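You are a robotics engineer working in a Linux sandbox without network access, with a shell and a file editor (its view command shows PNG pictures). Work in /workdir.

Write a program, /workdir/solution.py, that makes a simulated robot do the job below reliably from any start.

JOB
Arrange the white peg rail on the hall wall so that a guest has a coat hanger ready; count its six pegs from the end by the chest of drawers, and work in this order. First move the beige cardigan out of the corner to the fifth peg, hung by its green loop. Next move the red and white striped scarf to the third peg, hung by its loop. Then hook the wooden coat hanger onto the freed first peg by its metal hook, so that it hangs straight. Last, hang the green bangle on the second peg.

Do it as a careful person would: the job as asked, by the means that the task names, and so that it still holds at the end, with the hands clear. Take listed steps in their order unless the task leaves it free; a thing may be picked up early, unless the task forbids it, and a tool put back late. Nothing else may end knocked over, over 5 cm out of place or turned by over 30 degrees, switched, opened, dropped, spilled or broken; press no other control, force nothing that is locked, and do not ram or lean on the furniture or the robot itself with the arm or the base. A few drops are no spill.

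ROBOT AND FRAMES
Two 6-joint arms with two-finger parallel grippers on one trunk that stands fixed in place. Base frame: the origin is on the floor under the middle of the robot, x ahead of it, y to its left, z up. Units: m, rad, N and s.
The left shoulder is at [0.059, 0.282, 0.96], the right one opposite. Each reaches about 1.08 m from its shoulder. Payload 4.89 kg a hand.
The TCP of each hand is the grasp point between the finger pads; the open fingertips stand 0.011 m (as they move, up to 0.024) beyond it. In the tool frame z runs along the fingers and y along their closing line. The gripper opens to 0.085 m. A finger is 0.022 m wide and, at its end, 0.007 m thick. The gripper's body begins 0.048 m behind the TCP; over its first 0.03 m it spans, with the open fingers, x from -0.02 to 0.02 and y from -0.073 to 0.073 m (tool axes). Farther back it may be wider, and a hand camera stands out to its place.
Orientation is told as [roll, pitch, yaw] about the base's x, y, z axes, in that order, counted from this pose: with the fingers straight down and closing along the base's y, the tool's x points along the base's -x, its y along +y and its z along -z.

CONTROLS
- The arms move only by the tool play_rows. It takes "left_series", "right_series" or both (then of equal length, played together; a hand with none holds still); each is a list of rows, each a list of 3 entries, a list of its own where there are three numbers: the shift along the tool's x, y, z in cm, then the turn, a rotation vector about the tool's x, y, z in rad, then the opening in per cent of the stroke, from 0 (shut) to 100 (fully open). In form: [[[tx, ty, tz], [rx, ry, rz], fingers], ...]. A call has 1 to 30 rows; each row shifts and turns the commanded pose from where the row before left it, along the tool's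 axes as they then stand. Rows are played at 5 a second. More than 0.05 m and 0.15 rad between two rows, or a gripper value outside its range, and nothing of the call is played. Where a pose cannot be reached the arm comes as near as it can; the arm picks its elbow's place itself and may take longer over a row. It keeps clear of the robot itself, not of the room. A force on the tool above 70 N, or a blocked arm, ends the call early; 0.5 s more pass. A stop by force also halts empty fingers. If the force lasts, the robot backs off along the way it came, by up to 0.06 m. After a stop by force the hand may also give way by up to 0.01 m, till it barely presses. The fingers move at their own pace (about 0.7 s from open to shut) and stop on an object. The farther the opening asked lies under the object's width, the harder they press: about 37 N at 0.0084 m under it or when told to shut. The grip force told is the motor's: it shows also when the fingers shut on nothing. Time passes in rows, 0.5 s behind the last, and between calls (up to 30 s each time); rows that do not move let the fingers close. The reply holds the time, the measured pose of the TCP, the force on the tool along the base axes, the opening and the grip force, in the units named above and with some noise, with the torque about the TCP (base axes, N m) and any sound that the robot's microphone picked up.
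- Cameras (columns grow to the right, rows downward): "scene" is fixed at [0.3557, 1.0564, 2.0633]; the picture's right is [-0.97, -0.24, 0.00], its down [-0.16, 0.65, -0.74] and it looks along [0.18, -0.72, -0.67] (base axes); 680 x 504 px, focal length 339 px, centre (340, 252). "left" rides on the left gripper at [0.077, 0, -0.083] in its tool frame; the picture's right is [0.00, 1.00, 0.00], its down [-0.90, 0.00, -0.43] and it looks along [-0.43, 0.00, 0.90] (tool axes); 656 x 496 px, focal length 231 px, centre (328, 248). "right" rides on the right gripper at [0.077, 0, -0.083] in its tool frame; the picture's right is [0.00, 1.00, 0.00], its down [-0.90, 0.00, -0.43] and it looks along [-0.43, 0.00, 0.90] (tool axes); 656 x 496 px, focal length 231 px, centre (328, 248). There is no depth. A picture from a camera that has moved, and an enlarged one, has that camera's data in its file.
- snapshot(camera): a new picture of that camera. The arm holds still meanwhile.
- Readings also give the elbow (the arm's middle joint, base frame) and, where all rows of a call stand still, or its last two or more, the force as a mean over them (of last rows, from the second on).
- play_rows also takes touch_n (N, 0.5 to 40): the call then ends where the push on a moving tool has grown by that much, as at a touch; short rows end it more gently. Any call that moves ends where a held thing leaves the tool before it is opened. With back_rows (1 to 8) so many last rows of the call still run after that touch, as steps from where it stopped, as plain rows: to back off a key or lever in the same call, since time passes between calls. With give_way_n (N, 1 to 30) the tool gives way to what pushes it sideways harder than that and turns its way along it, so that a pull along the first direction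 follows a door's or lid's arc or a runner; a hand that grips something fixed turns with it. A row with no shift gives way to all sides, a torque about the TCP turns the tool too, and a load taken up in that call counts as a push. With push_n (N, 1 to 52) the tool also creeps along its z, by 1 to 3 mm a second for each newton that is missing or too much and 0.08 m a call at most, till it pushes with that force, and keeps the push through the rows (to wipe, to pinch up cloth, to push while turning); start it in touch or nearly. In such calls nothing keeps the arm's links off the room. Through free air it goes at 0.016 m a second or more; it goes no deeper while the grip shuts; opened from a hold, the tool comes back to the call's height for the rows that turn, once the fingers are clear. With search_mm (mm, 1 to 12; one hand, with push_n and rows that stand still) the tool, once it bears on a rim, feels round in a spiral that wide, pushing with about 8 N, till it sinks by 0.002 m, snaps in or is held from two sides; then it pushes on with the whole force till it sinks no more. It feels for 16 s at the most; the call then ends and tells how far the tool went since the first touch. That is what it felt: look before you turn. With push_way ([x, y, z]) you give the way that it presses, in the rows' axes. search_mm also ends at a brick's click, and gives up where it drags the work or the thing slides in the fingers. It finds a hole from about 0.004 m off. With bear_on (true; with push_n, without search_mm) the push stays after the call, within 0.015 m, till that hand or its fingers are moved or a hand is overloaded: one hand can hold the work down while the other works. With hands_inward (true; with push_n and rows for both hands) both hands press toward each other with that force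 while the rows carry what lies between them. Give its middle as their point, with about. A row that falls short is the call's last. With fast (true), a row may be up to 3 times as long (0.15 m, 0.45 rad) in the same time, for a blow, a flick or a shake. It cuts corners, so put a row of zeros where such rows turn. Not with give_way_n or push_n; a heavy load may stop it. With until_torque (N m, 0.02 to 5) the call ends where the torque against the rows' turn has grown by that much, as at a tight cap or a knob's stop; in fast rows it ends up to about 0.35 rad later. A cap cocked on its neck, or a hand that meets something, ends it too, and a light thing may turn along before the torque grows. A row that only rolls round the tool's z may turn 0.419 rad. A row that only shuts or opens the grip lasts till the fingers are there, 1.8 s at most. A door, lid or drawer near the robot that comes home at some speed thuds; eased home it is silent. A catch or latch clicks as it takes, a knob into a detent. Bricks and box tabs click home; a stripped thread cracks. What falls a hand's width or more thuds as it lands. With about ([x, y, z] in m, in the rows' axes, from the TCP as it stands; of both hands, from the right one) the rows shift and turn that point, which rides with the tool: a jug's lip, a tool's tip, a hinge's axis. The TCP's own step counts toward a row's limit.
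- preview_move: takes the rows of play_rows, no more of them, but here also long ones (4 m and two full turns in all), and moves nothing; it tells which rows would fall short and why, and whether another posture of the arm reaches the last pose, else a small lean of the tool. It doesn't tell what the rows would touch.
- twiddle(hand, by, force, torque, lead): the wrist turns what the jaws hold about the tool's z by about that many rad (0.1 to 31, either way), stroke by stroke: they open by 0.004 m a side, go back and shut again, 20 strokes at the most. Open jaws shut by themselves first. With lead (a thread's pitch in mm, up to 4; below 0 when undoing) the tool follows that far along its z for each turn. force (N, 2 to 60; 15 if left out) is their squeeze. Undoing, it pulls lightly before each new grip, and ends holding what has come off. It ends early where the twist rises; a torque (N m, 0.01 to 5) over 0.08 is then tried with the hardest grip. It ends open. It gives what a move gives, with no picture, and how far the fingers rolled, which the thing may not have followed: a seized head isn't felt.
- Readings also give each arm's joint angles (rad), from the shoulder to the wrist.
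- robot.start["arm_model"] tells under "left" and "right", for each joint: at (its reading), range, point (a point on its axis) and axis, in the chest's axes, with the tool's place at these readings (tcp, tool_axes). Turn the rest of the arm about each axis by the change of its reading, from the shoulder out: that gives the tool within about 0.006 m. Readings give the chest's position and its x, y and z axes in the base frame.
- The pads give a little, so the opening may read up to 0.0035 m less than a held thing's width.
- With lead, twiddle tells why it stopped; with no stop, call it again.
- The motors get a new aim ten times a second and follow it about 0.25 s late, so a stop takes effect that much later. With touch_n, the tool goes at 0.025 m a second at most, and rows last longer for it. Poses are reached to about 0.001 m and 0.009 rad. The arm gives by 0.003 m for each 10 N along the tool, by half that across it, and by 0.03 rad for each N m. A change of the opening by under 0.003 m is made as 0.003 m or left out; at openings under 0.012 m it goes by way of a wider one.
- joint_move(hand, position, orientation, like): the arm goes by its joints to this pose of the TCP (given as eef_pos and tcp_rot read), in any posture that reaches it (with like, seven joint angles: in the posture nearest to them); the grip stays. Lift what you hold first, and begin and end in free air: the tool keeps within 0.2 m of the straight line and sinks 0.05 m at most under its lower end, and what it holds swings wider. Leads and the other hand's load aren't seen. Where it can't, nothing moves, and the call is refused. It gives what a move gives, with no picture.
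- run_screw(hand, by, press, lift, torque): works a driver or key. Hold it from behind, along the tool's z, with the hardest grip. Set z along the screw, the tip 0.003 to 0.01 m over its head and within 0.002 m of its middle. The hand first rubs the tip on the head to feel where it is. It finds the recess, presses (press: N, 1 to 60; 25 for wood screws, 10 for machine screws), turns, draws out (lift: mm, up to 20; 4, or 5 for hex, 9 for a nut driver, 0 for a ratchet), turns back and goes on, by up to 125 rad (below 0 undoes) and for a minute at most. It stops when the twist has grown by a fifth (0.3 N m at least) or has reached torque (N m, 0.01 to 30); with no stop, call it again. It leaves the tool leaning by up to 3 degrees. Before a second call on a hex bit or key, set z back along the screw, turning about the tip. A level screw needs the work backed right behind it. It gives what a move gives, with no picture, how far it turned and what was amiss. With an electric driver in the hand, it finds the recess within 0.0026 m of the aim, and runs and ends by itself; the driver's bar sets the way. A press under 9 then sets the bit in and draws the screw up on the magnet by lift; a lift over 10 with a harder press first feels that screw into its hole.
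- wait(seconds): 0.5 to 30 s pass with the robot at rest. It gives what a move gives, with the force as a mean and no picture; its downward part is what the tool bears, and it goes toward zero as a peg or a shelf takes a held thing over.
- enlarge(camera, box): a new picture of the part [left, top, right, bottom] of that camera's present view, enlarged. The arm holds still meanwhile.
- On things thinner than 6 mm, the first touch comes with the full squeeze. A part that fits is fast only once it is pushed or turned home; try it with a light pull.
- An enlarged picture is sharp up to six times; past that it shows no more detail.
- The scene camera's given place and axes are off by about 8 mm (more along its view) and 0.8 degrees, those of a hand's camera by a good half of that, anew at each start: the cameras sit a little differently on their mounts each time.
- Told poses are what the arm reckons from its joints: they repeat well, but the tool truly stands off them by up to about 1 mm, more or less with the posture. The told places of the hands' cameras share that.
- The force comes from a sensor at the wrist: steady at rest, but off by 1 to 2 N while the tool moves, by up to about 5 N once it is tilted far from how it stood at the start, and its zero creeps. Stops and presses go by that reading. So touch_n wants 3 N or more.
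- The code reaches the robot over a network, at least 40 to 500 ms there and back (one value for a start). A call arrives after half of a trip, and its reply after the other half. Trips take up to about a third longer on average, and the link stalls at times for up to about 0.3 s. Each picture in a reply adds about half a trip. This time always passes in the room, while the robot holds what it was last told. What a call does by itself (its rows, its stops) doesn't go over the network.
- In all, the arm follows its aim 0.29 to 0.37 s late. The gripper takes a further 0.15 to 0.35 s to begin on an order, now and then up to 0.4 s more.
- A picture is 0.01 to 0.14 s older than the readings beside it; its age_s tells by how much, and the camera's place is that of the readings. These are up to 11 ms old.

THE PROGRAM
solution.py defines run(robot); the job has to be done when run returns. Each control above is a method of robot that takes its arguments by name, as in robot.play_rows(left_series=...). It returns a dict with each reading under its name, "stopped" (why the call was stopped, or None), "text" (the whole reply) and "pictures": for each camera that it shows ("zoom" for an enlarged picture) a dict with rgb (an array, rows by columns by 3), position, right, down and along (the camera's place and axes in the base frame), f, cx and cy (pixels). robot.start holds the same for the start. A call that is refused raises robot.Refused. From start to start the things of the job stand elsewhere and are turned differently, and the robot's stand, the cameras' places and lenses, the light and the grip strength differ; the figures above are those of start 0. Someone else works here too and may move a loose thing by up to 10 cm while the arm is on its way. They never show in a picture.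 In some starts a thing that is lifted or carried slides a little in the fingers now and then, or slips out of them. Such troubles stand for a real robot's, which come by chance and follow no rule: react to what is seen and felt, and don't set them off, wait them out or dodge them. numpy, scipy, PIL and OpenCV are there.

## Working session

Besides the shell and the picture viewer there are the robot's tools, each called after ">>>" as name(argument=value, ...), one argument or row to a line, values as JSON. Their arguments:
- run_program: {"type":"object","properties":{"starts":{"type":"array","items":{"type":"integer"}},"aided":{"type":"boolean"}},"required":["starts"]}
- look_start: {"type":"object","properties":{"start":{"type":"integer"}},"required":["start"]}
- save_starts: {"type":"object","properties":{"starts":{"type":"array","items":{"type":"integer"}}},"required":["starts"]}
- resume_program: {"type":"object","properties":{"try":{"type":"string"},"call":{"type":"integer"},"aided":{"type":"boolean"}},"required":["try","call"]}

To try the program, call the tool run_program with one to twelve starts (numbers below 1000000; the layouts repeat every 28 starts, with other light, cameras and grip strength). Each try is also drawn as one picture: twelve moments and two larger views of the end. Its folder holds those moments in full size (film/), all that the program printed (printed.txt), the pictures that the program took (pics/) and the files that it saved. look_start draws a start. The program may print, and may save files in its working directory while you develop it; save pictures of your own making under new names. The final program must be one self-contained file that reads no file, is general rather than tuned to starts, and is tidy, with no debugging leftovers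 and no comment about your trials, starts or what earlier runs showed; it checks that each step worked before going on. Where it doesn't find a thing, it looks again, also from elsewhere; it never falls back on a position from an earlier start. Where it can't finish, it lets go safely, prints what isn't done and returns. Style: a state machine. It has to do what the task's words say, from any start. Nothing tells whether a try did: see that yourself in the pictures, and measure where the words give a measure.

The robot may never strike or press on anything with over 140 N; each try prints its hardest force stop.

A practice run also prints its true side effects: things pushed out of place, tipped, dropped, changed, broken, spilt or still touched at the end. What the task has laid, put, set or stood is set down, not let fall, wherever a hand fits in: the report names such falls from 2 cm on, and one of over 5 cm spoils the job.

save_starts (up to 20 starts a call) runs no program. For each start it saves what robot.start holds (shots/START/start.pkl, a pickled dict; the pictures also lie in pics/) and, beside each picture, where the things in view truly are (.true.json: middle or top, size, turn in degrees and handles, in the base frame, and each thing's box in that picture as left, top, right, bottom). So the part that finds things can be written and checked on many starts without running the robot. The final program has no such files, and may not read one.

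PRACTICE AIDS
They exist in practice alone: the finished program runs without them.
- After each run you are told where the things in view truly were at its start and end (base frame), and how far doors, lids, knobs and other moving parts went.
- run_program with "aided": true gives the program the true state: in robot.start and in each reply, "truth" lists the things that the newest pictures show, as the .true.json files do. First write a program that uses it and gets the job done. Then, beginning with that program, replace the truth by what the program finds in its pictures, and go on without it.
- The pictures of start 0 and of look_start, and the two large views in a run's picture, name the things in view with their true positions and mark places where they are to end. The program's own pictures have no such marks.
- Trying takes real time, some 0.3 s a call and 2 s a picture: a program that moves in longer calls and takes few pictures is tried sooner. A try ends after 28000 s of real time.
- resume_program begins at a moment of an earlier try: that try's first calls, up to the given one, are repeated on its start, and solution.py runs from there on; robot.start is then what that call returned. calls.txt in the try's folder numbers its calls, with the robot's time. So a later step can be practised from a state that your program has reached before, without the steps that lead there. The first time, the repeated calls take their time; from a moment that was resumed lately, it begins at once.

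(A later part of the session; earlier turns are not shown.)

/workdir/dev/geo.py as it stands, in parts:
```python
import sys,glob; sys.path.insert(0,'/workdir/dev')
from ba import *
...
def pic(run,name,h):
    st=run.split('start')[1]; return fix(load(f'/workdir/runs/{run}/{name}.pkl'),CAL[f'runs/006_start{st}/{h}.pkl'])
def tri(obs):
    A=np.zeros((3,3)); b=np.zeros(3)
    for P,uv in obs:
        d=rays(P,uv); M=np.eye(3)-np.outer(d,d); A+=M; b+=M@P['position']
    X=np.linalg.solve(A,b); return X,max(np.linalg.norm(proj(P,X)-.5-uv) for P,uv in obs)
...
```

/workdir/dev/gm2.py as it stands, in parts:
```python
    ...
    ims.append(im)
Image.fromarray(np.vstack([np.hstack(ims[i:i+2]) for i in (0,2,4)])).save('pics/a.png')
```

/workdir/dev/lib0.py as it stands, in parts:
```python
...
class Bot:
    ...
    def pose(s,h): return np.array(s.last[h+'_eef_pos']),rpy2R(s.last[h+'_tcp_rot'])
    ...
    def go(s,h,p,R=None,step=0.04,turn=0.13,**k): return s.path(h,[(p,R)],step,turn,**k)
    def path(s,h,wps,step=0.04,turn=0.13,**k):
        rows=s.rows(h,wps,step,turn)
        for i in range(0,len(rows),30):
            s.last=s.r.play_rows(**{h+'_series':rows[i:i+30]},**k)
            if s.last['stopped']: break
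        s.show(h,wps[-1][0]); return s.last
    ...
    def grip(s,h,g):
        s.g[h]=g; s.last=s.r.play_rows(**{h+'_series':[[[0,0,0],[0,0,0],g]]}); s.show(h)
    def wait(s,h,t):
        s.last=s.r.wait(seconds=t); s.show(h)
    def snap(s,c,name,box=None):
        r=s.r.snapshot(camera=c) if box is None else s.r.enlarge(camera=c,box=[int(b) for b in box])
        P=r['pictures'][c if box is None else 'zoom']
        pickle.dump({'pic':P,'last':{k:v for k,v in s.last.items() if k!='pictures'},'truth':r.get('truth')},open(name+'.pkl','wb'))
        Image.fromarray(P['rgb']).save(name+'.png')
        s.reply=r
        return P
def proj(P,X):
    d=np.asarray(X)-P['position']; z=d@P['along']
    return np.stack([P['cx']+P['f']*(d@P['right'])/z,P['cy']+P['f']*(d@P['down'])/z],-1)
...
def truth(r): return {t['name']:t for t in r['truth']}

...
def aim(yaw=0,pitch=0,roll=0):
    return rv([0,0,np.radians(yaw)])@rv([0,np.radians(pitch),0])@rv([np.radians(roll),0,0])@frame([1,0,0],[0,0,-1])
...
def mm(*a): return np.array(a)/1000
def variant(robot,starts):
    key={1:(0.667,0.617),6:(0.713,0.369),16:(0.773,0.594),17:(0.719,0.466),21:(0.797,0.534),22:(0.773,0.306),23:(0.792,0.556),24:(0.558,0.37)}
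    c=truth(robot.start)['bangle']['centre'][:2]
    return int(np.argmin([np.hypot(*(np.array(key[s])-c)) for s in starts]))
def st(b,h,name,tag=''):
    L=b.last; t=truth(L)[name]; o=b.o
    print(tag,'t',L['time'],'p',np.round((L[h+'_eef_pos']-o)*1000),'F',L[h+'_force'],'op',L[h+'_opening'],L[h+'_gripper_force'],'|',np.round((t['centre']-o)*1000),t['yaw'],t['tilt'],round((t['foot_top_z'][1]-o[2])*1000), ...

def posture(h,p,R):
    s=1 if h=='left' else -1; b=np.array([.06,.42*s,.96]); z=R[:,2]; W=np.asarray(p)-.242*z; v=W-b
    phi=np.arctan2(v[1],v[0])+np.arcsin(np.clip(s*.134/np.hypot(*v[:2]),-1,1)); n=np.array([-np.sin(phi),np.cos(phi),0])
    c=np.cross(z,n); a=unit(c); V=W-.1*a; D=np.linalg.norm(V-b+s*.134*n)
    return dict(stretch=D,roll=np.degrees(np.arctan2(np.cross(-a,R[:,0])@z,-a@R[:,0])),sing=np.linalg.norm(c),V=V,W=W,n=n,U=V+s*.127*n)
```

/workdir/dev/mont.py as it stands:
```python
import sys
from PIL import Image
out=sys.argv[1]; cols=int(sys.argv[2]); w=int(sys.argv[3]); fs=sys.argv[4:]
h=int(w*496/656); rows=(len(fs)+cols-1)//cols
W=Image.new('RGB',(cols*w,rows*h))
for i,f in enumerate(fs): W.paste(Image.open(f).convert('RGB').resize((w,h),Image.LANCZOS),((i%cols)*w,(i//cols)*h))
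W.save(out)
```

>>> run_program(
  starts=[14],
  aided=true,
)

```text
start 14: the program ran to its end; ended at 45 s after 23 calls; force stops 0; side effects: none; picture: runs/019_start14/film.png
truly, at the start (base frame, m): cardigan middle [0.851, -0.61, 1.118], turned 86.0 degrees; fifth peg rail hook top [0.896, -0.457, 1.563], turned -90.0 degrees; scarf middle [0.883, 0.032, 1.116], turned -90.0 degrees; third peg rail hook top [0.896, -0.207, 1.563], turned -90.0 degrees; wooden hanger middle [0.583, 0.406, 0.807], turned 94.0 degrees; left peg rail hook top [0.896, 0.043, 1.563], turned -90.0 degrees; bangle middle [0.785, 0.499, 0.806], turned 46.0 degrees; second peg rail hook top [0.896, -0.082, 1.563], turned -90.0 degrees
truly, at the end (base frame, m): cardigan middle [0.851, -0.61, 1.118], turned 86.0 degrees; fifth peg rail hook top [0.896, -0.457, 1.563], turned -90.0 degrees; scarf middle [0.889, 0.038, 1.113], turned -91.0 degrees; third peg rail hook top [0.896, -0.207, 1.563], turned -90.0 degrees; wooden hanger middle [0.583, 0.406, 0.807], turned 94.0 degrees; left peg rail hook top [0.896, 0.043, 1.563], turned -90.0 degrees; bangle middle [0.785, 0.499, 0.806], turned 46.0 degrees; second peg rail hook top [0.896, -0.082, 1.563], turned -90.0 degrees
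in t 14.5 p [-22. -35. -23.] F [0.8, -0.8, 1.1] op 0.0183 0.1 | [  -5.    7. -448.] -91.0 108 3 [-32.  18. -87.] 
grip t 16.8 p [-21. -35. -24.] F [2.5, 0.1, -1.2] op 0.0 29.7 | [  -7.   -2. -450.] -91.0 105 3 [-35.  13. -86.] 
[0.337, 0.984, 0.0, 0.021, 2.723, 1.571, 0.18]
up t 18.1 p [-24. -35. -21.] F [2.6, 0.3, -1.9] op 0.0 29.6 | [  -7.   -4. -450.] -91.0 104 3 [-36.  12. -86.] 
out t 22.1 p [-96. -32.  -6.] F [3.0, 0.4, -1.7] op 0.0 29.5 | [  -7.   -4. -450.] -91.0 104 3 [-36.  12. -86.] 
over t 30.4 p [ -96. -282.   -4.] F [2.7, 0.7, -1.2] op 0.0 29.6 | [  -7.   -4. -450.] -91.0 104 3 [-36.  12. -86.] 
on t 34.6 p [ -21. -281.   -9.] F [2.6, 0.7, -1.1] op 0.0 30.0 | [  -7.   -4. -450.] -91.0 104 3 [-36.  12. -86.] 
down t 36.4 p [ -21. -285.  -23.] F [2.5, 0.3, -0.9] op 0.0 30.0 | [  -7.   -4. -450.] -91.0 104 3 [-36.  12. -86.] 
open t 37.9 p [ -21. -284.  -23.] F [2.4, 0.6, -0.9] op 0.0189 0.0 | [  -7.   -4. -450.] -91.0 104 3 [-36.  12. -86.] 
away t 43.9 p [-105. -314.  -37.] F [3.6, 0.3, -1.3] op 0.0189 0.0 | [  -7.   -4. -450.] -91.0 104 3 [-36.  12. -86.]
```

```bash
cd /workdir && cat > dev/e9.py <<'E'
def run(robot):
    b=Bot(robot); T=truth(robot.start); v=variant(robot,[1,6,16,17])
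    o=b.o=np.array(T['left peg rail hook']['top'])-[0,.0005,0]
    b.show=lambda *a:None
    yaw,pitch,roll,y,zz,op=[(22,-4,0,-31,-22,26),(22,-4,0,-35,-24,36),(22,0,25,-28,-14,26),(0,0,0,-32,-24,30)][v]
    h='right'; n='scarf'; R=aim(yaw,pitch,roll); z=R[:,2]
    if v==3: h='left'
    print(np.round(R[:,1],2))
    g=o+mm(-7,y,zz)-.015*z
    b.g[h]=op
    b.path(h,[((0.42,-0.36 if h=='right' else .3,1.3),aim(0,45)),(g-0.16*z,R)]); b.go(h,g-0.07*z,R)
    def sig():
        t=truth(b.last)[n]; return np.r_[np.array(t['handles'][0])*1000,t['yaw'],t['tilt']]
    s0=sig()
    for d in range(48,-1,-4):
        b.go(h,g-d/1000*z,R)
        if abs(sig()-s0).max()>1.5: print('tip',np.round((g+(24-d)/1000*z-o)*1000),np.round(sig()-s0))
    b.grip(h,0); st(b,h,n,'grip'); b.snap(h,'g1')
    if b.last[h+'_opening']<0.001: return
    b.go(h,g+mm(-5,3,17),R,touch_n=8); st(b,h,n,'up')
    b.go(h,g+mm(-75,3,19),R,touch_n=5); st(b,h,n,'out')
    R3=R; g3=g+mm(0,-250,0)
    b.go(h,g3+mm(-75,3,19),R3,step=.015); b.wait(h,3); st(b,h,n,'over')
    b.go(h,g3+mm(0,3,16),R3,touch_n=5); st(b,h,n,'on')
    b.go(h,g3+mm(0,0,0),R3,touch_n=5); st(b,h,n,'down')
    b.grip(h,op); st(b,h,n,'open')
    b.go(h,g3-.09*z,R3,touch_n=5); b.wait(h,1); st(b,h,n,'away')
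E
cat dev/lib0.py dev/e9.py > solution.py
```

```text
(no output)
```

>>> run_program(
  starts=[1,6,16],
  aided=true,
)

```text
start 1: the program ran to its end; ended at 24 s after 17 calls; force stops 0; side effects: none; picture: runs/020_start1/film.png
truly, at the start (base frame, m): cardigan middle [0.751, -0.51, 1.118], turned 86.0 degrees; fifth peg rail hook top [0.796, -0.357, 1.563], turned -90.0 degrees; scarf middle [0.783, 0.132, 1.116], turned -90.0 degrees; third peg rail hook top [0.796, -0.107, 1.563], turned -90.0 degrees; wooden hanger middle [0.489, 0.52, 0.807], turned 90.0 degrees; left peg rail hook top [0.796, 0.143, 1.563], turned -90.0 degrees; bangle middle [0.667, 0.617, 0.806], turned -21.0 degrees; second peg rail hook top [0.796, 0.018, 1.563], turned -90.0 degrees
truly, at the end (base frame, m): cardigan middle [0.751, -0.51, 1.118], turned 86.0 degrees; fifth peg rail hook top [0.796, -0.357, 1.563], turned -90.0 degrees; scarf middle [0.788, 0.138, 1.113], turned -91.0 degrees; third peg rail hook top [0.796, -0.107, 1.563], turned -90.0 degrees; wooden hanger middle [0.489, 0.52, 0.807], turned 90.0 degrees; left peg rail hook top [0.796, 0.143, 1.563], turned -90.0 degrees; bangle middle [0.667, 0.617, 0.806], turned -21.0 degrees; second peg rail hook top [0.796, 0.018, 1.563], turned -90.0 degrees
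[-0.37  0.93  0.  ]
tip [-17. -35. -23.] [ 3.  2. -1.  0.  1.]
tip [-13. -34. -22.] [ 5.  3. -2.  0.  1.]
tip [-10. -32. -22.] [ 9.  5. -3.  1.  2.]
tip [ -6. -31. -22.] [12.  5. -3.  1.  2.]
tip [ -2. -29. -22.] [18.  8. -4.  0.  3.]
tip [  1. -28. -21.] [21. 11. -4. -1.  3.]
grip t 23.4 p [-21. -36. -23.] F [0.0, 0.1, -2.6] op 0.0 22.5 | [  -7.   -3. -450.] -91.0 104 2 [-34.  12. -86.]

start 6: the program ran to its end; ended at 23 s after 17 calls; force stops 0; side effects: none; picture: runs/020_start6/film.png
truly, at the start (base frame, m): cardigan middle [0.751, -0.51, 1.118], turned 86.0 degrees; fifth peg rail hook top [0.796, -0.357, 1.563], turned -90.0 degrees; scarf middle [0.783, 0.132, 1.116], turned -90.0 degrees; third peg rail hook top [0.796, -0.107, 1.563], turned -90.0 degrees; wooden hanger middle [0.571, 0.572, 0.807], turned -1.0 degrees; left peg rail hook top [0.796, 0.143, 1.563], turned -90.0 degrees; bangle middle [0.713, 0.369, 0.806], turned -125.0 degrees; second peg rail hook top [0.796, 0.018, 1.563], turned -90.0 degrees
truly, at the end (base frame, m): cardigan middle [0.751, -0.51, 1.118], turned 86.0 degrees; fifth peg rail hook top [0.796, -0.357, 1.563], turned -90.0 degrees; scarf middle [0.788, 0.138, 1.113], turned -91.0 degrees; third peg rail hook top [0.796, -0.107, 1.563], turned -90.0 degrees; wooden hanger middle [0.571, 0.572, 0.807], turned -1.0 degrees; left peg rail hook top [0.796, 0.143, 1.563], turned -90.0 degrees; bangle middle [0.713, 0.369, 0.806], turned -125.0 degrees; second peg rail hook top [0.796, 0.018, 1.563], turned -90.0 degrees
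[-0.37  0.93  0.  ]
tip [-13. -38. -24.] [ 4.  3. -2.  0.  1.]
tip [-10. -36. -24.] [ 7.  4. -2.  1.  1.]
tip [ -6. -35. -24.] [11.  5. -3.  1.  2.]
tip [ -2. -33. -24.] [15.  7. -4.  1.  2.]
tip [  1. -32. -23.] [21. 12. -4. -1.  4.]
grip t 22.5 p [-20. -41. -25.] F [0.3, -1.3, 0.0] op 0.0 31.3 | [  -8.   -3. -450.] -91.0 104 2 [-34.  12. -86.]

start 16: the program ran to its end; ended at 23 s after 17 calls; force stops 0; side effects: none; picture: runs/020_start16/film.png
truly, at the start (base frame, m): cardigan middle [0.751, -0.51, 1.118], turned 86.0 degrees; fifth peg rail hook top [0.796, -0.357, 1.563], turned -90.0 degrees; scarf middle [0.783, 0.132, 1.116], turned -90.0 degrees; third peg rail hook top [0.796, -0.107, 1.563], turned -90.0 degrees; wooden hanger middle [0.545, 0.641, 0.807], turned 80.0 degrees; left peg rail hook top [0.796, 0.143, 1.563], turned -90.0 degrees; bangle middle [0.773, 0.594, 0.806], turned -87.0 degrees; second peg rail hook top [0.796, 0.018, 1.563], turned -90.0 degrees
truly, at the end (base frame, m): cardigan middle [0.751, -0.51, 1.118], turned 86.0 degrees; fifth peg rail hook top [0.796, -0.357, 1.563], turned -90.0 degrees; scarf middle [0.789, 0.139, 1.113], turned -90.0 degrees; third peg rail hook top [0.796, -0.107, 1.563], turned -90.0 degrees; wooden hanger middle [0.545, 0.641, 0.807], turned 80.0 degrees; left peg rail hook top [0.796, 0.143, 1.563], turned -90.0 degrees; bangle middle [0.773, 0.594, 0.806], turned -87.0 degrees; second peg rail hook top [0.796, 0.018, 1.563], turned -90.0 degrees
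[-0.34  0.84  0.42]
tip [-17. -32. -14.] [ 4.  2. -1.  0.  1.]
tip [-13. -31. -14.] [ 7.  6. -3.  1.  1.]
tip [-10. -29. -14.] [10.  5. -3.  1.  2.]
tip [ -6. -28. -14.] [14.  8. -4.  1.  3.]
tip [ -2. -26. -14.] [20. 12. -4.  0.  4.]
tip [  1. -25. -14.] [27. 14. -5. -1.  5.]
grip t 23.0 p [-20. -33. -15.] F [-0.7, 1.1, -2.2] op 0.0 32.0 | [  -6.   -2. -450.] -90.0 105 2 [-29.  14. -87.]
```

```bash
cd /workdir && cat > dev/e9.py <<'E'
def run(robot):
    b=Bot(robot); T=truth(robot.start)
    o=b.o=np.array(T['left peg rail hook']['top'])-[0,.0005,0]
    b.show=lambda *a:None
    h='left'; n='scarf'; R=aim(0); h0=np.array(T[n]['handles'][0])
    def sig():
        t=truth(b.last)[n]; return np.r_[np.array(t['handles'][0])*1000,t['yaw'],t['tilt']]
    def off():
        t=truth(b.last)[n]; d=np.array(t['handles'][0])-h0; d[0]+=.001*(t['tilt']-103); d[1]*=.6; return d
    def restore():
        d=off(); b.g[h]=100; b.path(h,[(o+mm(-85,*(b.pose(h)[0]-o)[1:]*1000),R),(o+mm(-85,0,-24),R)]); b.grip(h,100)
        g=o+mm(-14,0,-24); b.go(h,g+d,R,step=.01); b.grip(h,0); d=np.array(truth(b.last)[n]['handles'][0])-h0; p=b.pose(h)[0]
        b.path(h,[(p+mm(0,0,6),R),(p-d+mm(0,0,5),R),(p-d,R)],step=.003); b.grip(h,100); b.go(h,o+mm(-85,0,-24),R,step=.01); b.grip(h,0)
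    b.g[h]=0; b.path(h,[(o+mm(-200,0,-29),R),(o+mm(-100,0,-29),R)])
    pts=[(y,-29) for y in (-46,-41,-36,-31,-26,-14,-4,4,14,22,27,32,37,42,47)]+[(y,-12) for y in (-41,-36,-31,-26,-21,21,26,31,36,41)]+[(y,5) for y in(-36,-31,-26,-21,21,26,31,36)]
    out=[]
    for y,z in pts:
        if np.linalg.norm(off())>.007: restore()
        b.go(h,o+mm(-85,*(b.pose(h)[0]-o)[1:]*1000),R); b.wait(h,1.5); s0=sig(); d=off()
        b.path(h,[(o+d+mm(-85,y,z),R),(o+d+mm(-68,y,z),R)],step=.01)
        for x in range(-42,12,2):
            b.go(h,o+d+mm(x-24,y,z),R)
            if abs(sig()-s0).max()>1.5: break
        print(y,z,'tip x',x,np.round(sig()-s0).astype(int))
E
cat dev/lib0.py dev/e9.py > solution.py
```

```text
(no output)
```

>>> run_program(
  starts=[6],
  aided=true,
)

```text
start 6: the program ran to its end; ended at 882 s after 684 calls; force stops 22, the hardest at 295 N; side effects: none; picture: runs/021_start6/film.png
truly, at the start (base frame, m): cardigan middle [0.751, -0.51, 1.118], turned 86.0 degrees; fifth peg rail hook top [0.796, -0.357, 1.563], turned -90.0 degrees; scarf middle [0.783, 0.132, 1.116], turned -90.0 degrees; third peg rail hook top [0.796, -0.107, 1.563], turned -90.0 degrees; wooden hanger middle [0.571, 0.572, 0.807], turned -1.0 degrees; left peg rail hook top [0.796, 0.143, 1.563], turned -90.0 degrees; bangle middle [0.713, 0.369, 0.806], turned -125.0 degrees; second peg rail hook top [0.796, 0.018, 1.563], turned -90.0 degrees
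truly, at the end (base frame, m): cardigan middle [0.751, -0.51, 1.118], turned 86.0 degrees; fifth peg rail hook top [0.796, -0.357, 1.563], turned -90.0 degrees; scarf middle [0.784, 0.13, 1.117], turned -96.0 degrees; third peg rail hook top [0.796, -0.107, 1.563], turned -90.0 degrees; wooden hanger middle [0.571, 0.572, 0.807], turned -1.0 degrees; left peg rail hook top [0.796, 0.143, 1.563], turned -90.0 degrees; bangle middle [0.713, 0.369, 0.806], turned -125.0 degrees; second peg rail hook top [0.796, 0.018, 1.563], turned -90.0 degrees
-46 -29 tip x 10 [ 1  1 -1  1  1]
-41 -29 tip x -4 [4 0 0 1 0]
-36 -29 tip x -6 [ 3  1 -1  2  0]
-31 -29 tip x -20 [ 2  2 -1  0  0]
-26 -29 tip x -24 [ 5  1 -1  0  1]
-14 -29 tip x -34 [2 0 0 0 1]
-4 -29 tip x -26 [ 4  0 -1  1  1]
4 -29 tip x -32 [ 3  1 -1  0  1]
14 -29 tip x -34 [ 2  0 -1  0  1]
22 -29 tip x -32 [ 2 -1  0 -1  1]
27 -29 tip x -26 [ 2 -1  0  0  1]
32 -29 tip x -18 [ 2 -1  0  0  0]
37 -29 tip x -16 [ 3  1 -1 -2  0]
42 -29 tip x -10 [ 2  0 -1  0  0]
47 -29 tip x 10 [0 0 0 0 0]
-41 -12 tip x -10 [2 2 0 0 0]
-36 -12 tip x -14 [ 3  1 -1  1  0]
-31 -12 tip x -16 [ 2  1 -1  1  0]
-26 -12 tip x -18 [5 0 0 1 1]
-21 -12 tip x -24 [ 4  4 -1  1  1]
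21 -12 tip x -22 [ 9  2 -2 -1  1]
26 -12 tip x -24 [ 1 -2  0 -1  1]
31 -12 tip x -18 [ 2 -1  0 -1  0]
36 -12 tip x -16 [ 2  0  0 -1  0]
41 -12 tip x -8 [ 2  1  0 -1  0]
-36 5 tip x 10 [0 0 0 0 0]
-31 5 tip x -16 [ 1  1 -1  2  0]
-26 5 tip x -20 [3 0 0 0 1]
-21 5 tip x 8 [-9 15  7 -4 -5]
21 5 tip x -8 [ 1 -3  0  0  0]
26 5 tip x 10 [0 0 0 0 0]
31 5 tip x 10 [0 0 0 0 0]
36 5 tip x 10 [0 0 0 0 0]
```

```bash
cd /workdir && cat > dev/e9.py <<'E'
def run(robot):
    b=Bot(robot); T=truth(robot.start); v=variant(robot,[1,6,16,17])
    o=b.o=np.array(T['left peg rail hook']['top'])-[0,.0005,0]
    b.show=lambda *a:None
    yaw,pitch,x,y,zz,op=[(20,-4,-42,-6,-28,75),(20,-4,-34,-2,-28,100),(20,-4,-26,2,-28,100),(14,-3,-46,-24,-30,30)][v]
    h='right'; n='scarf'; R=aim(yaw,pitch); z=R[:,2]
    g=o+mm(x,y,zz)
    b.g[h]=op
    b.path(h,[((0.42,-0.36,1.3),aim(0,45)),(g-0.16*z,R)]); b.go(h,g-0.05*z,R); b.go(h,g,R,touch_n=5); st(b,h,n,'in')
    b.grip(h,0); st(b,h,n,'grip'); b.snap(h,'g1')
    if b.last[h+'_opening']<0.001: return
    b.go(h,g+mm(-9,3,16),R,touch_n=8); st(b,h,n,'up')
    b.go(h,g+mm(-75,3,19),R,touch_n=5); st(b,h,n,'out')
    if b.last['stopped']: return
    R3=aim(5); g3=g+mm(0,-250,0)
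    b.go(h,g3+mm(-75,3,19),R3,step=.015); b.wait(h,3); st(b,h,n,'over'); b.snap(h,'g2')
    b.go(h,g3+mm(0,3,16),R3,touch_n=5); st(b,h,n,'on')
E
cat dev/lib0.py dev/e9.py > solution.py
```

```text
(no output)
```

>>> run_program(
  starts=[1,6,16,17],
  aided=true,
)

```text
start 1: the program ran to its end; ended at 15 s after 7 calls; force stops 0; side effects: scarf on hook is still touched; picture: runs/022_start1/film.png
truly, at the start (base frame, m): cardigan middle [0.751, -0.51, 1.118], turned 86.0 degrees; fifth peg rail hook top [0.796, -0.357, 1.563], turned -90.0 degrees; scarf middle [0.783, 0.132, 1.116], turned -90.0 degrees; third peg rail hook top [0.796, -0.107, 1.563], turned -90.0 degrees; wooden hanger middle [0.489, 0.52, 0.807], turned 90.0 degrees; left peg rail hook top [0.796, 0.143, 1.563], turned -90.0 degrees; bangle middle [0.667, 0.617, 0.806], turned -21.0 degrees; second peg rail hook top [0.796, 0.018, 1.563], turned -90.0 degrees
truly, at the end (base frame, m): cardigan middle [0.751, -0.51, 1.118], turned 86.0 degrees; fifth peg rail hook top [0.796, -0.357, 1.563], turned -90.0 degrees; scarf middle [0.786, 0.141, 1.119], turned -105.0 degrees; third peg rail hook top [0.796, -0.107, 1.563], turned -90.0 degrees; wooden hanger middle [0.489, 0.52, 0.807], turned 90.0 degrees; left peg rail hook top [0.796, 0.143, 1.563], turned -90.0 degrees; bangle middle [0.667, 0.617, 0.806], turned -21.0 degrees; second peg rail hook top [0.796, 0.018, 1.563], turned -90.0 degrees
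in t 9.7 p [-41.  -5. -27.] F [-0.2, 0.5, -2.5] op 0.0643 0.1 | [ -13.   -9. -447.] -90.0 103 5 [-52.   7. -83.] 
grip t 11.5 p [-41.  -6. -27.] F [-0.5, -2.3, -2.4] op 0.0072 27.9 | [ -10.   -1. -443.] -104.0 107 9 [-42.  23. -81.] 
up t 13.6 p [-41.  -6. -27.] F [2.0, -1.3, -2.5] op 0.0072 28.0 | [ -10.   -2. -444.] -104.0 107 9 [-42.  23. -81.] STOP
out t 14.8 p [-41.  -6. -27.] F [1.9, -1.3, -2.5] op 0.0072 27.5 | [ -10.   -2. -444.] -105.0 107 9 [-42.  23. -81.] STOP

start 6: the program ran to its end; ended at 32 s after 11 calls; force stops 0; side effects: scarf on hook is still touched; picture: runs/022_start6/film.png
truly, at the start (base frame, m): cardigan middle [0.751, -0.51, 1.118], turned 86.0 degrees; fifth peg rail hook top [0.796, -0.357, 1.563], turned -90.0 degrees; scarf middle [0.783, 0.132, 1.116], turned -90.0 degrees; third peg rail hook top [0.796, -0.107, 1.563], turned -90.0 degrees; wooden hanger middle [0.571, 0.572, 0.807], turned -1.0 degrees; left peg rail hook top [0.796, 0.143, 1.563], turned -90.0 degrees; bangle middle [0.713, 0.369, 0.806], turned -125.0 degrees; second peg rail hook top [0.796, 0.018, 1.563], turned -90.0 degrees
truly, at the end (base frame, m): cardigan middle [0.751, -0.51, 1.118], turned 86.0 degrees; fifth peg rail hook top [0.796, -0.357, 1.563], turned -90.0 degrees; scarf middle [0.776, -0.1, 1.131], turned -103.0 degrees; third peg rail hook top [0.796, -0.107, 1.563], turned -90.0 degrees; wooden hanger middle [0.571, 0.572, 0.807], turned -1.0 degrees; left peg rail hook top [0.796, 0.143, 1.563], turned -90.0 degrees; bangle middle [0.713, 0.369, 0.806], turned -125.0 degrees; second peg rail hook top [0.796, 0.018, 1.563], turned -90.0 degrees
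in t 11.1 p [-34.  -2. -28.] F [0.1, -1.8, -0.4] op 0.0853 0.1 | [ -13.  -10. -447.] -90.0 103 6 [-53.   6. -82.] 
grip t 13.3 p [-34.  -3. -26.] F [0.8, -3.6, 1.8] op 0.0568 43.9 | [ -12.    6. -445.] -89.0 103 7 [-51.  19. -81.] 
up t 15.5 p [-43.   3. -13.] F [1.1, -1.8, -2.0] op 0.0568 43.7 | [ -28.   13. -432.] -89.0 103 20 [-61.  25. -67.] 
out t 19.3 p [-110.    1.   -9.] F [0.8, -1.5, -2.1] op 0.0568 43.3 | [ -91.   11. -428.] -89.0 103 24 [-127.   23.  -63.] 
over t 27.4 p [-110. -249.   -8.] F [-0.9, -2.1, -1.2] op 0.0568 43.3 | [ -98. -240. -429.] -104.0 99 23 [-125. -223.  -61.] 
on t 31.9 p [ -34. -249.  -12.] F [-0.9, -2.0, -1.4] op 0.0568 44.1 | [ -19. -242. -432.] -103.0 99 20 [ -49. -224.  -65.]

start 16: the program ran to its end; ended at 16 s after 7 calls; force stops 0; side effects: scarf on hook is still touched; picture: runs/022_start16/film.png
truly, at the start (base frame, m): cardigan middle [0.751, -0.51, 1.118], turned 86.0 degrees; fifth peg rail hook top [0.796, -0.357, 1.563], turned -90.0 degrees; scarf middle [0.783, 0.132, 1.116], turned -90.0 degrees; third peg rail hook top [0.796, -0.107, 1.563], turned -90.0 degrees; wooden hanger middle [0.545, 0.641, 0.807], turned 80.0 degrees; left peg rail hook top [0.796, 0.143, 1.563], turned -90.0 degrees; bangle middle [0.773, 0.594, 0.806], turned -87.0 degrees; second peg rail hook top [0.796, 0.018, 1.563], turned -90.0 degrees
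truly, at the end (base frame, m): cardigan middle [0.751, -0.51, 1.118], turned 86.0 degrees; fifth peg rail hook top [0.796, -0.357, 1.563], turned -90.0 degrees; scarf middle [0.765, 0.151, 1.121], turned -89.0 degrees; third peg rail hook top [0.796, -0.107, 1.563], turned -90.0 degrees; wooden hanger middle [0.545, 0.641, 0.807], turned 80.0 degrees; left peg rail hook top [0.796, 0.143, 1.563], turned -90.0 degrees; bangle middle [0.773, 0.594, 0.806], turned -87.0 degrees; second peg rail hook top [0.796, 0.018, 1.563], turned -90.0 degrees
in t 10.2 p [-26.   1. -27.] F [-0.9, 1.0, -0.9] op 0.0851 0.0 | [ -13.   -9. -447.] -90.0 104 6 [-52.   7. -83.] 
grip t 12.4 p [-26.  -0. -26.] F [0.5, -1.4, 0.8] op 0.0572 39.6 | [ -13.    6. -445.] -89.0 103 7 [-51.  19. -80.] 
up t 14.7 p [-29.   2. -25.] F [0.9, -0.7, -1.4] op 0.0572 39.2 | [ -18.    9. -443.] -89.0 103 9 [-54.  21. -78.] 
out t 16.0 p [-34.   2. -24.] F [1.2, -2.5, -0.9] op 0.0572 39.7 | [ -32.    9. -442.] -88.0 103 10 [-60.  21. -77.] STOP

start 17: the program ran to its end; ended at 15 s after 7 calls; force stops 0; side effects: scarf on hook is still touched; picture: runs/022_start17/film.png
truly, at the start (base frame, m): cardigan middle [0.751, -0.51, 1.118], turned 86.0 degrees; fifth peg rail hook top [0.796, -0.357, 1.563], turned -90.0 degrees; scarf middle [0.783, 0.132, 1.116], turned -90.0 degrees; third peg rail hook top [0.796, -0.107, 1.563], turned -90.0 degrees; wooden hanger middle [0.471, 0.598, 0.807], turned -94.0 degrees; left peg rail hook top [0.796, 0.143, 1.563], turned -90.0 degrees; bangle middle [0.719, 0.466, 0.806], turned 71.0 degrees; second peg rail hook top [0.796, 0.018, 1.563], turned -90.0 degrees
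truly, at the end (base frame, m): cardigan middle [0.751, -0.51, 1.118], turned 86.0 degrees; fifth peg rail hook top [0.796, -0.357, 1.563], turned -90.0 degrees; scarf middle [0.768, 0.125, 1.124], turned -102.0 degrees; third peg rail hook top [0.796, -0.107, 1.563], turned -90.0 degrees; wooden hanger middle [0.471, 0.598, 0.807], turned -94.0 degrees; left peg rail hook top [0.796, 0.143, 1.563], turned -90.0 degrees; bangle middle [0.719, 0.466, 0.806], turned 71.0 degrees; second peg rail hook top [0.796, 0.018, 1.563], turned -90.0 degrees
in t 9.7 p [-45. -24. -31.] F [0.6, 2.4, -0.1] op 0.026 0.0 | [ -13.  -10. -447.] -90.0 103 6 [-53.   6. -82.] 
grip t 11.5 p [-45. -23. -31.] F [0.4, 3.0, -0.2] op 0.0087 38.9 | [ -14.  -10. -446.] -92.0 103 6 [-51.   5. -81.] 
up t 13.8 p [-49. -23. -23.] F [1.5, 2.1, -3.0] op 0.0087 39.0 | [ -23.  -10. -439.] -93.0 103 13 [-56.   5. -74.] STOP
out t 15.3 p [-56. -24. -23.] F [-9.4, -3.4, -8.2] op 0.0081 39.2 | [ -29.  -17. -439.] -102.0 104 14 [-58.   4. -75.] STOP
```

```bash
cd /workdir && python - <<'E'
import sys; sys.path.insert(0,'dev')
from lib0 import *
for x in (.746,.796,.846,.896):
  for y in (.0425,.0925,.1425,.1925,.2425):
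    o=np.array([x,y,1.563]); s=''
    for h,k,sg in (('right',0,1),('right',1,1),('left',1,-1),('left',2,-1)):
        r=[]
        for yaw,p in ((16,-3),(22,-6)):
            g=o+mm(-34,-13*sg-125*k,-28)
            r.append(max(posture(h,g+d,aim(yaw*sg,p))['stretch'] for d in ([mm(0,0,0),mm(-8,0,14)] if k==0 else [mm(-8,0,14)])))
        s+=f' {h[0]}{k+1} '+'/'.join(f'{a*1000:.0f}' for a in r)
    print(x,y,s)
E
```

```text
0.746 0.0425  r1 729/718 r2 671/663 l2 751/739 l3 829/815
0.746 0.0925  r1 757/745 r2 692/683 l2 723/713 l3 796/783
0.746 0.1425  r1 787/774 r2 716/705 l2 699/689 l3 765/753
0.746 0.1925  r1 819/805 r2 742/731 l2 677/669 l3 737/726
0.746 0.2425  r1 852/838 r2 771/759 l2 658/651 l3 711/701
0.796 0.0425  r1 758/749 r2 703/697 l2 780/769 l3 855/842
0.796 0.0925  r1 785/774 r2 723/715 l2 753/744 l3 823/811
0.796 0.1425  r1 814/803 r2 746/737 l2 730/721 l3 794/783
0.796 0.1925  r1 845/833 r2 771/761 l2 709/702 l3 766/756
0.796 0.2425  r1 878/865 r2 799/788 l2 691/685 l3 741/732
0.846 0.0425  r1 790/782 r2 737/732 l2 810/801 l3 883/871
0.846 0.0925  r1 816/806 r2 756/750 l2 785/777 l3 852/842
0.846 0.1425  r1 844/833 r2 778/770 l2 762/756 l3 824/814
0.846 0.1925  r1 873/862 r2 803/794 l2 742/737 l3 797/789
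0.846 0.2425  r1 905/893 r2 829/820 l2 725/721 l3 774/766
0.896 0.0425  r1 824/816 r2 773/769 l2 843/835 l3 913/903
0.896 0.0925  r1 848/840 r2 791/786 l2 819/812 l3 883/874
0.896 0.1425  r1 875/866 r2 812/806 l2 797/791 l3 856/848
0.896 0.1925  r1 904/894 r2 836/828 l2 778/774 l3 831/823
0.896 0.2425  r1 935/924 r2 861/853 l2 762/759 l3 808/801
```

```bash
cd /workdir && cat > dev/hg.py <<'E'
import sys; sys.path.insert(0,'/workdir/dev')
from geo import *
ims=[]
for i in range(6):
    P=pic('005_start1',f'cl{i}','l'); print(i,P['position']*1000,P['along'])
P=pic('005_start1',f'cl{sys.argv[1]}','l')
o=np.array([0.489,0.52,0.807]); s=3
u=np.arange(-240,240,1/s); v=np.arange(140,-140,-1/s); U,V=np.meshgrid(u,v)
# hanger frame: yaw 90
for sg in (1,):
    X=np.stack([V*sg,-U*sg,np.full_like(U,float(sys.argv[2]))],-1)/1000+o; uv=(proj(P,X)-.5).astype(np.float32)
    im=cv2.remap(P['rgb'],uv[...,0],uv[...,1],cv2.INTER_CUBIC); ov=im.copy()
    for a in range(-240,240,20): x=int((a+240)*s); cv2.line(ov,(x,0),(x,9999),(0,0,255))
    for a in range(-140,140,20): y=int((140-a)*s); cv2.line(ov,(0,y),(9999,y),(0,0,255))
    im=cv2.addWeighted(im,.8,ov,.2,0)
    for a in range(-240,240,20): cv2.putText(im,str(a),(int((a+240)*s),12),0,.4,(0,0,255))
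    for a in range(-140,140,20): cv2.putText(im,str(a),(0,int((140-a)*s)),0,.4,(0,0,255))
Image.fromarray(im).save('pics/a.png')
E
python dev/hg.py 0 4; python dev/mont.py pics/b.png 3 500 runs/005_start1/cl?.png
```

```text
0 [ 499.1  490.  1166.5] [ 0.4  0.  -0.9]
1 [ 555.1  480.9 1125.4] [-0.   0.4 -0.9]
2 [ 517.7  369.1 1162.8] [ 0.3  0.4 -0.9]
3 [ 504.1  660.6 1190.5] [ 0.5 -0.5 -0.7]
4 [ 508.2  562.3 1091.5] [ 0.2 -0.3 -0.9]
5 [ 608.5  617.1 1131.1] [-0.1 -0.1 -1. ]
```

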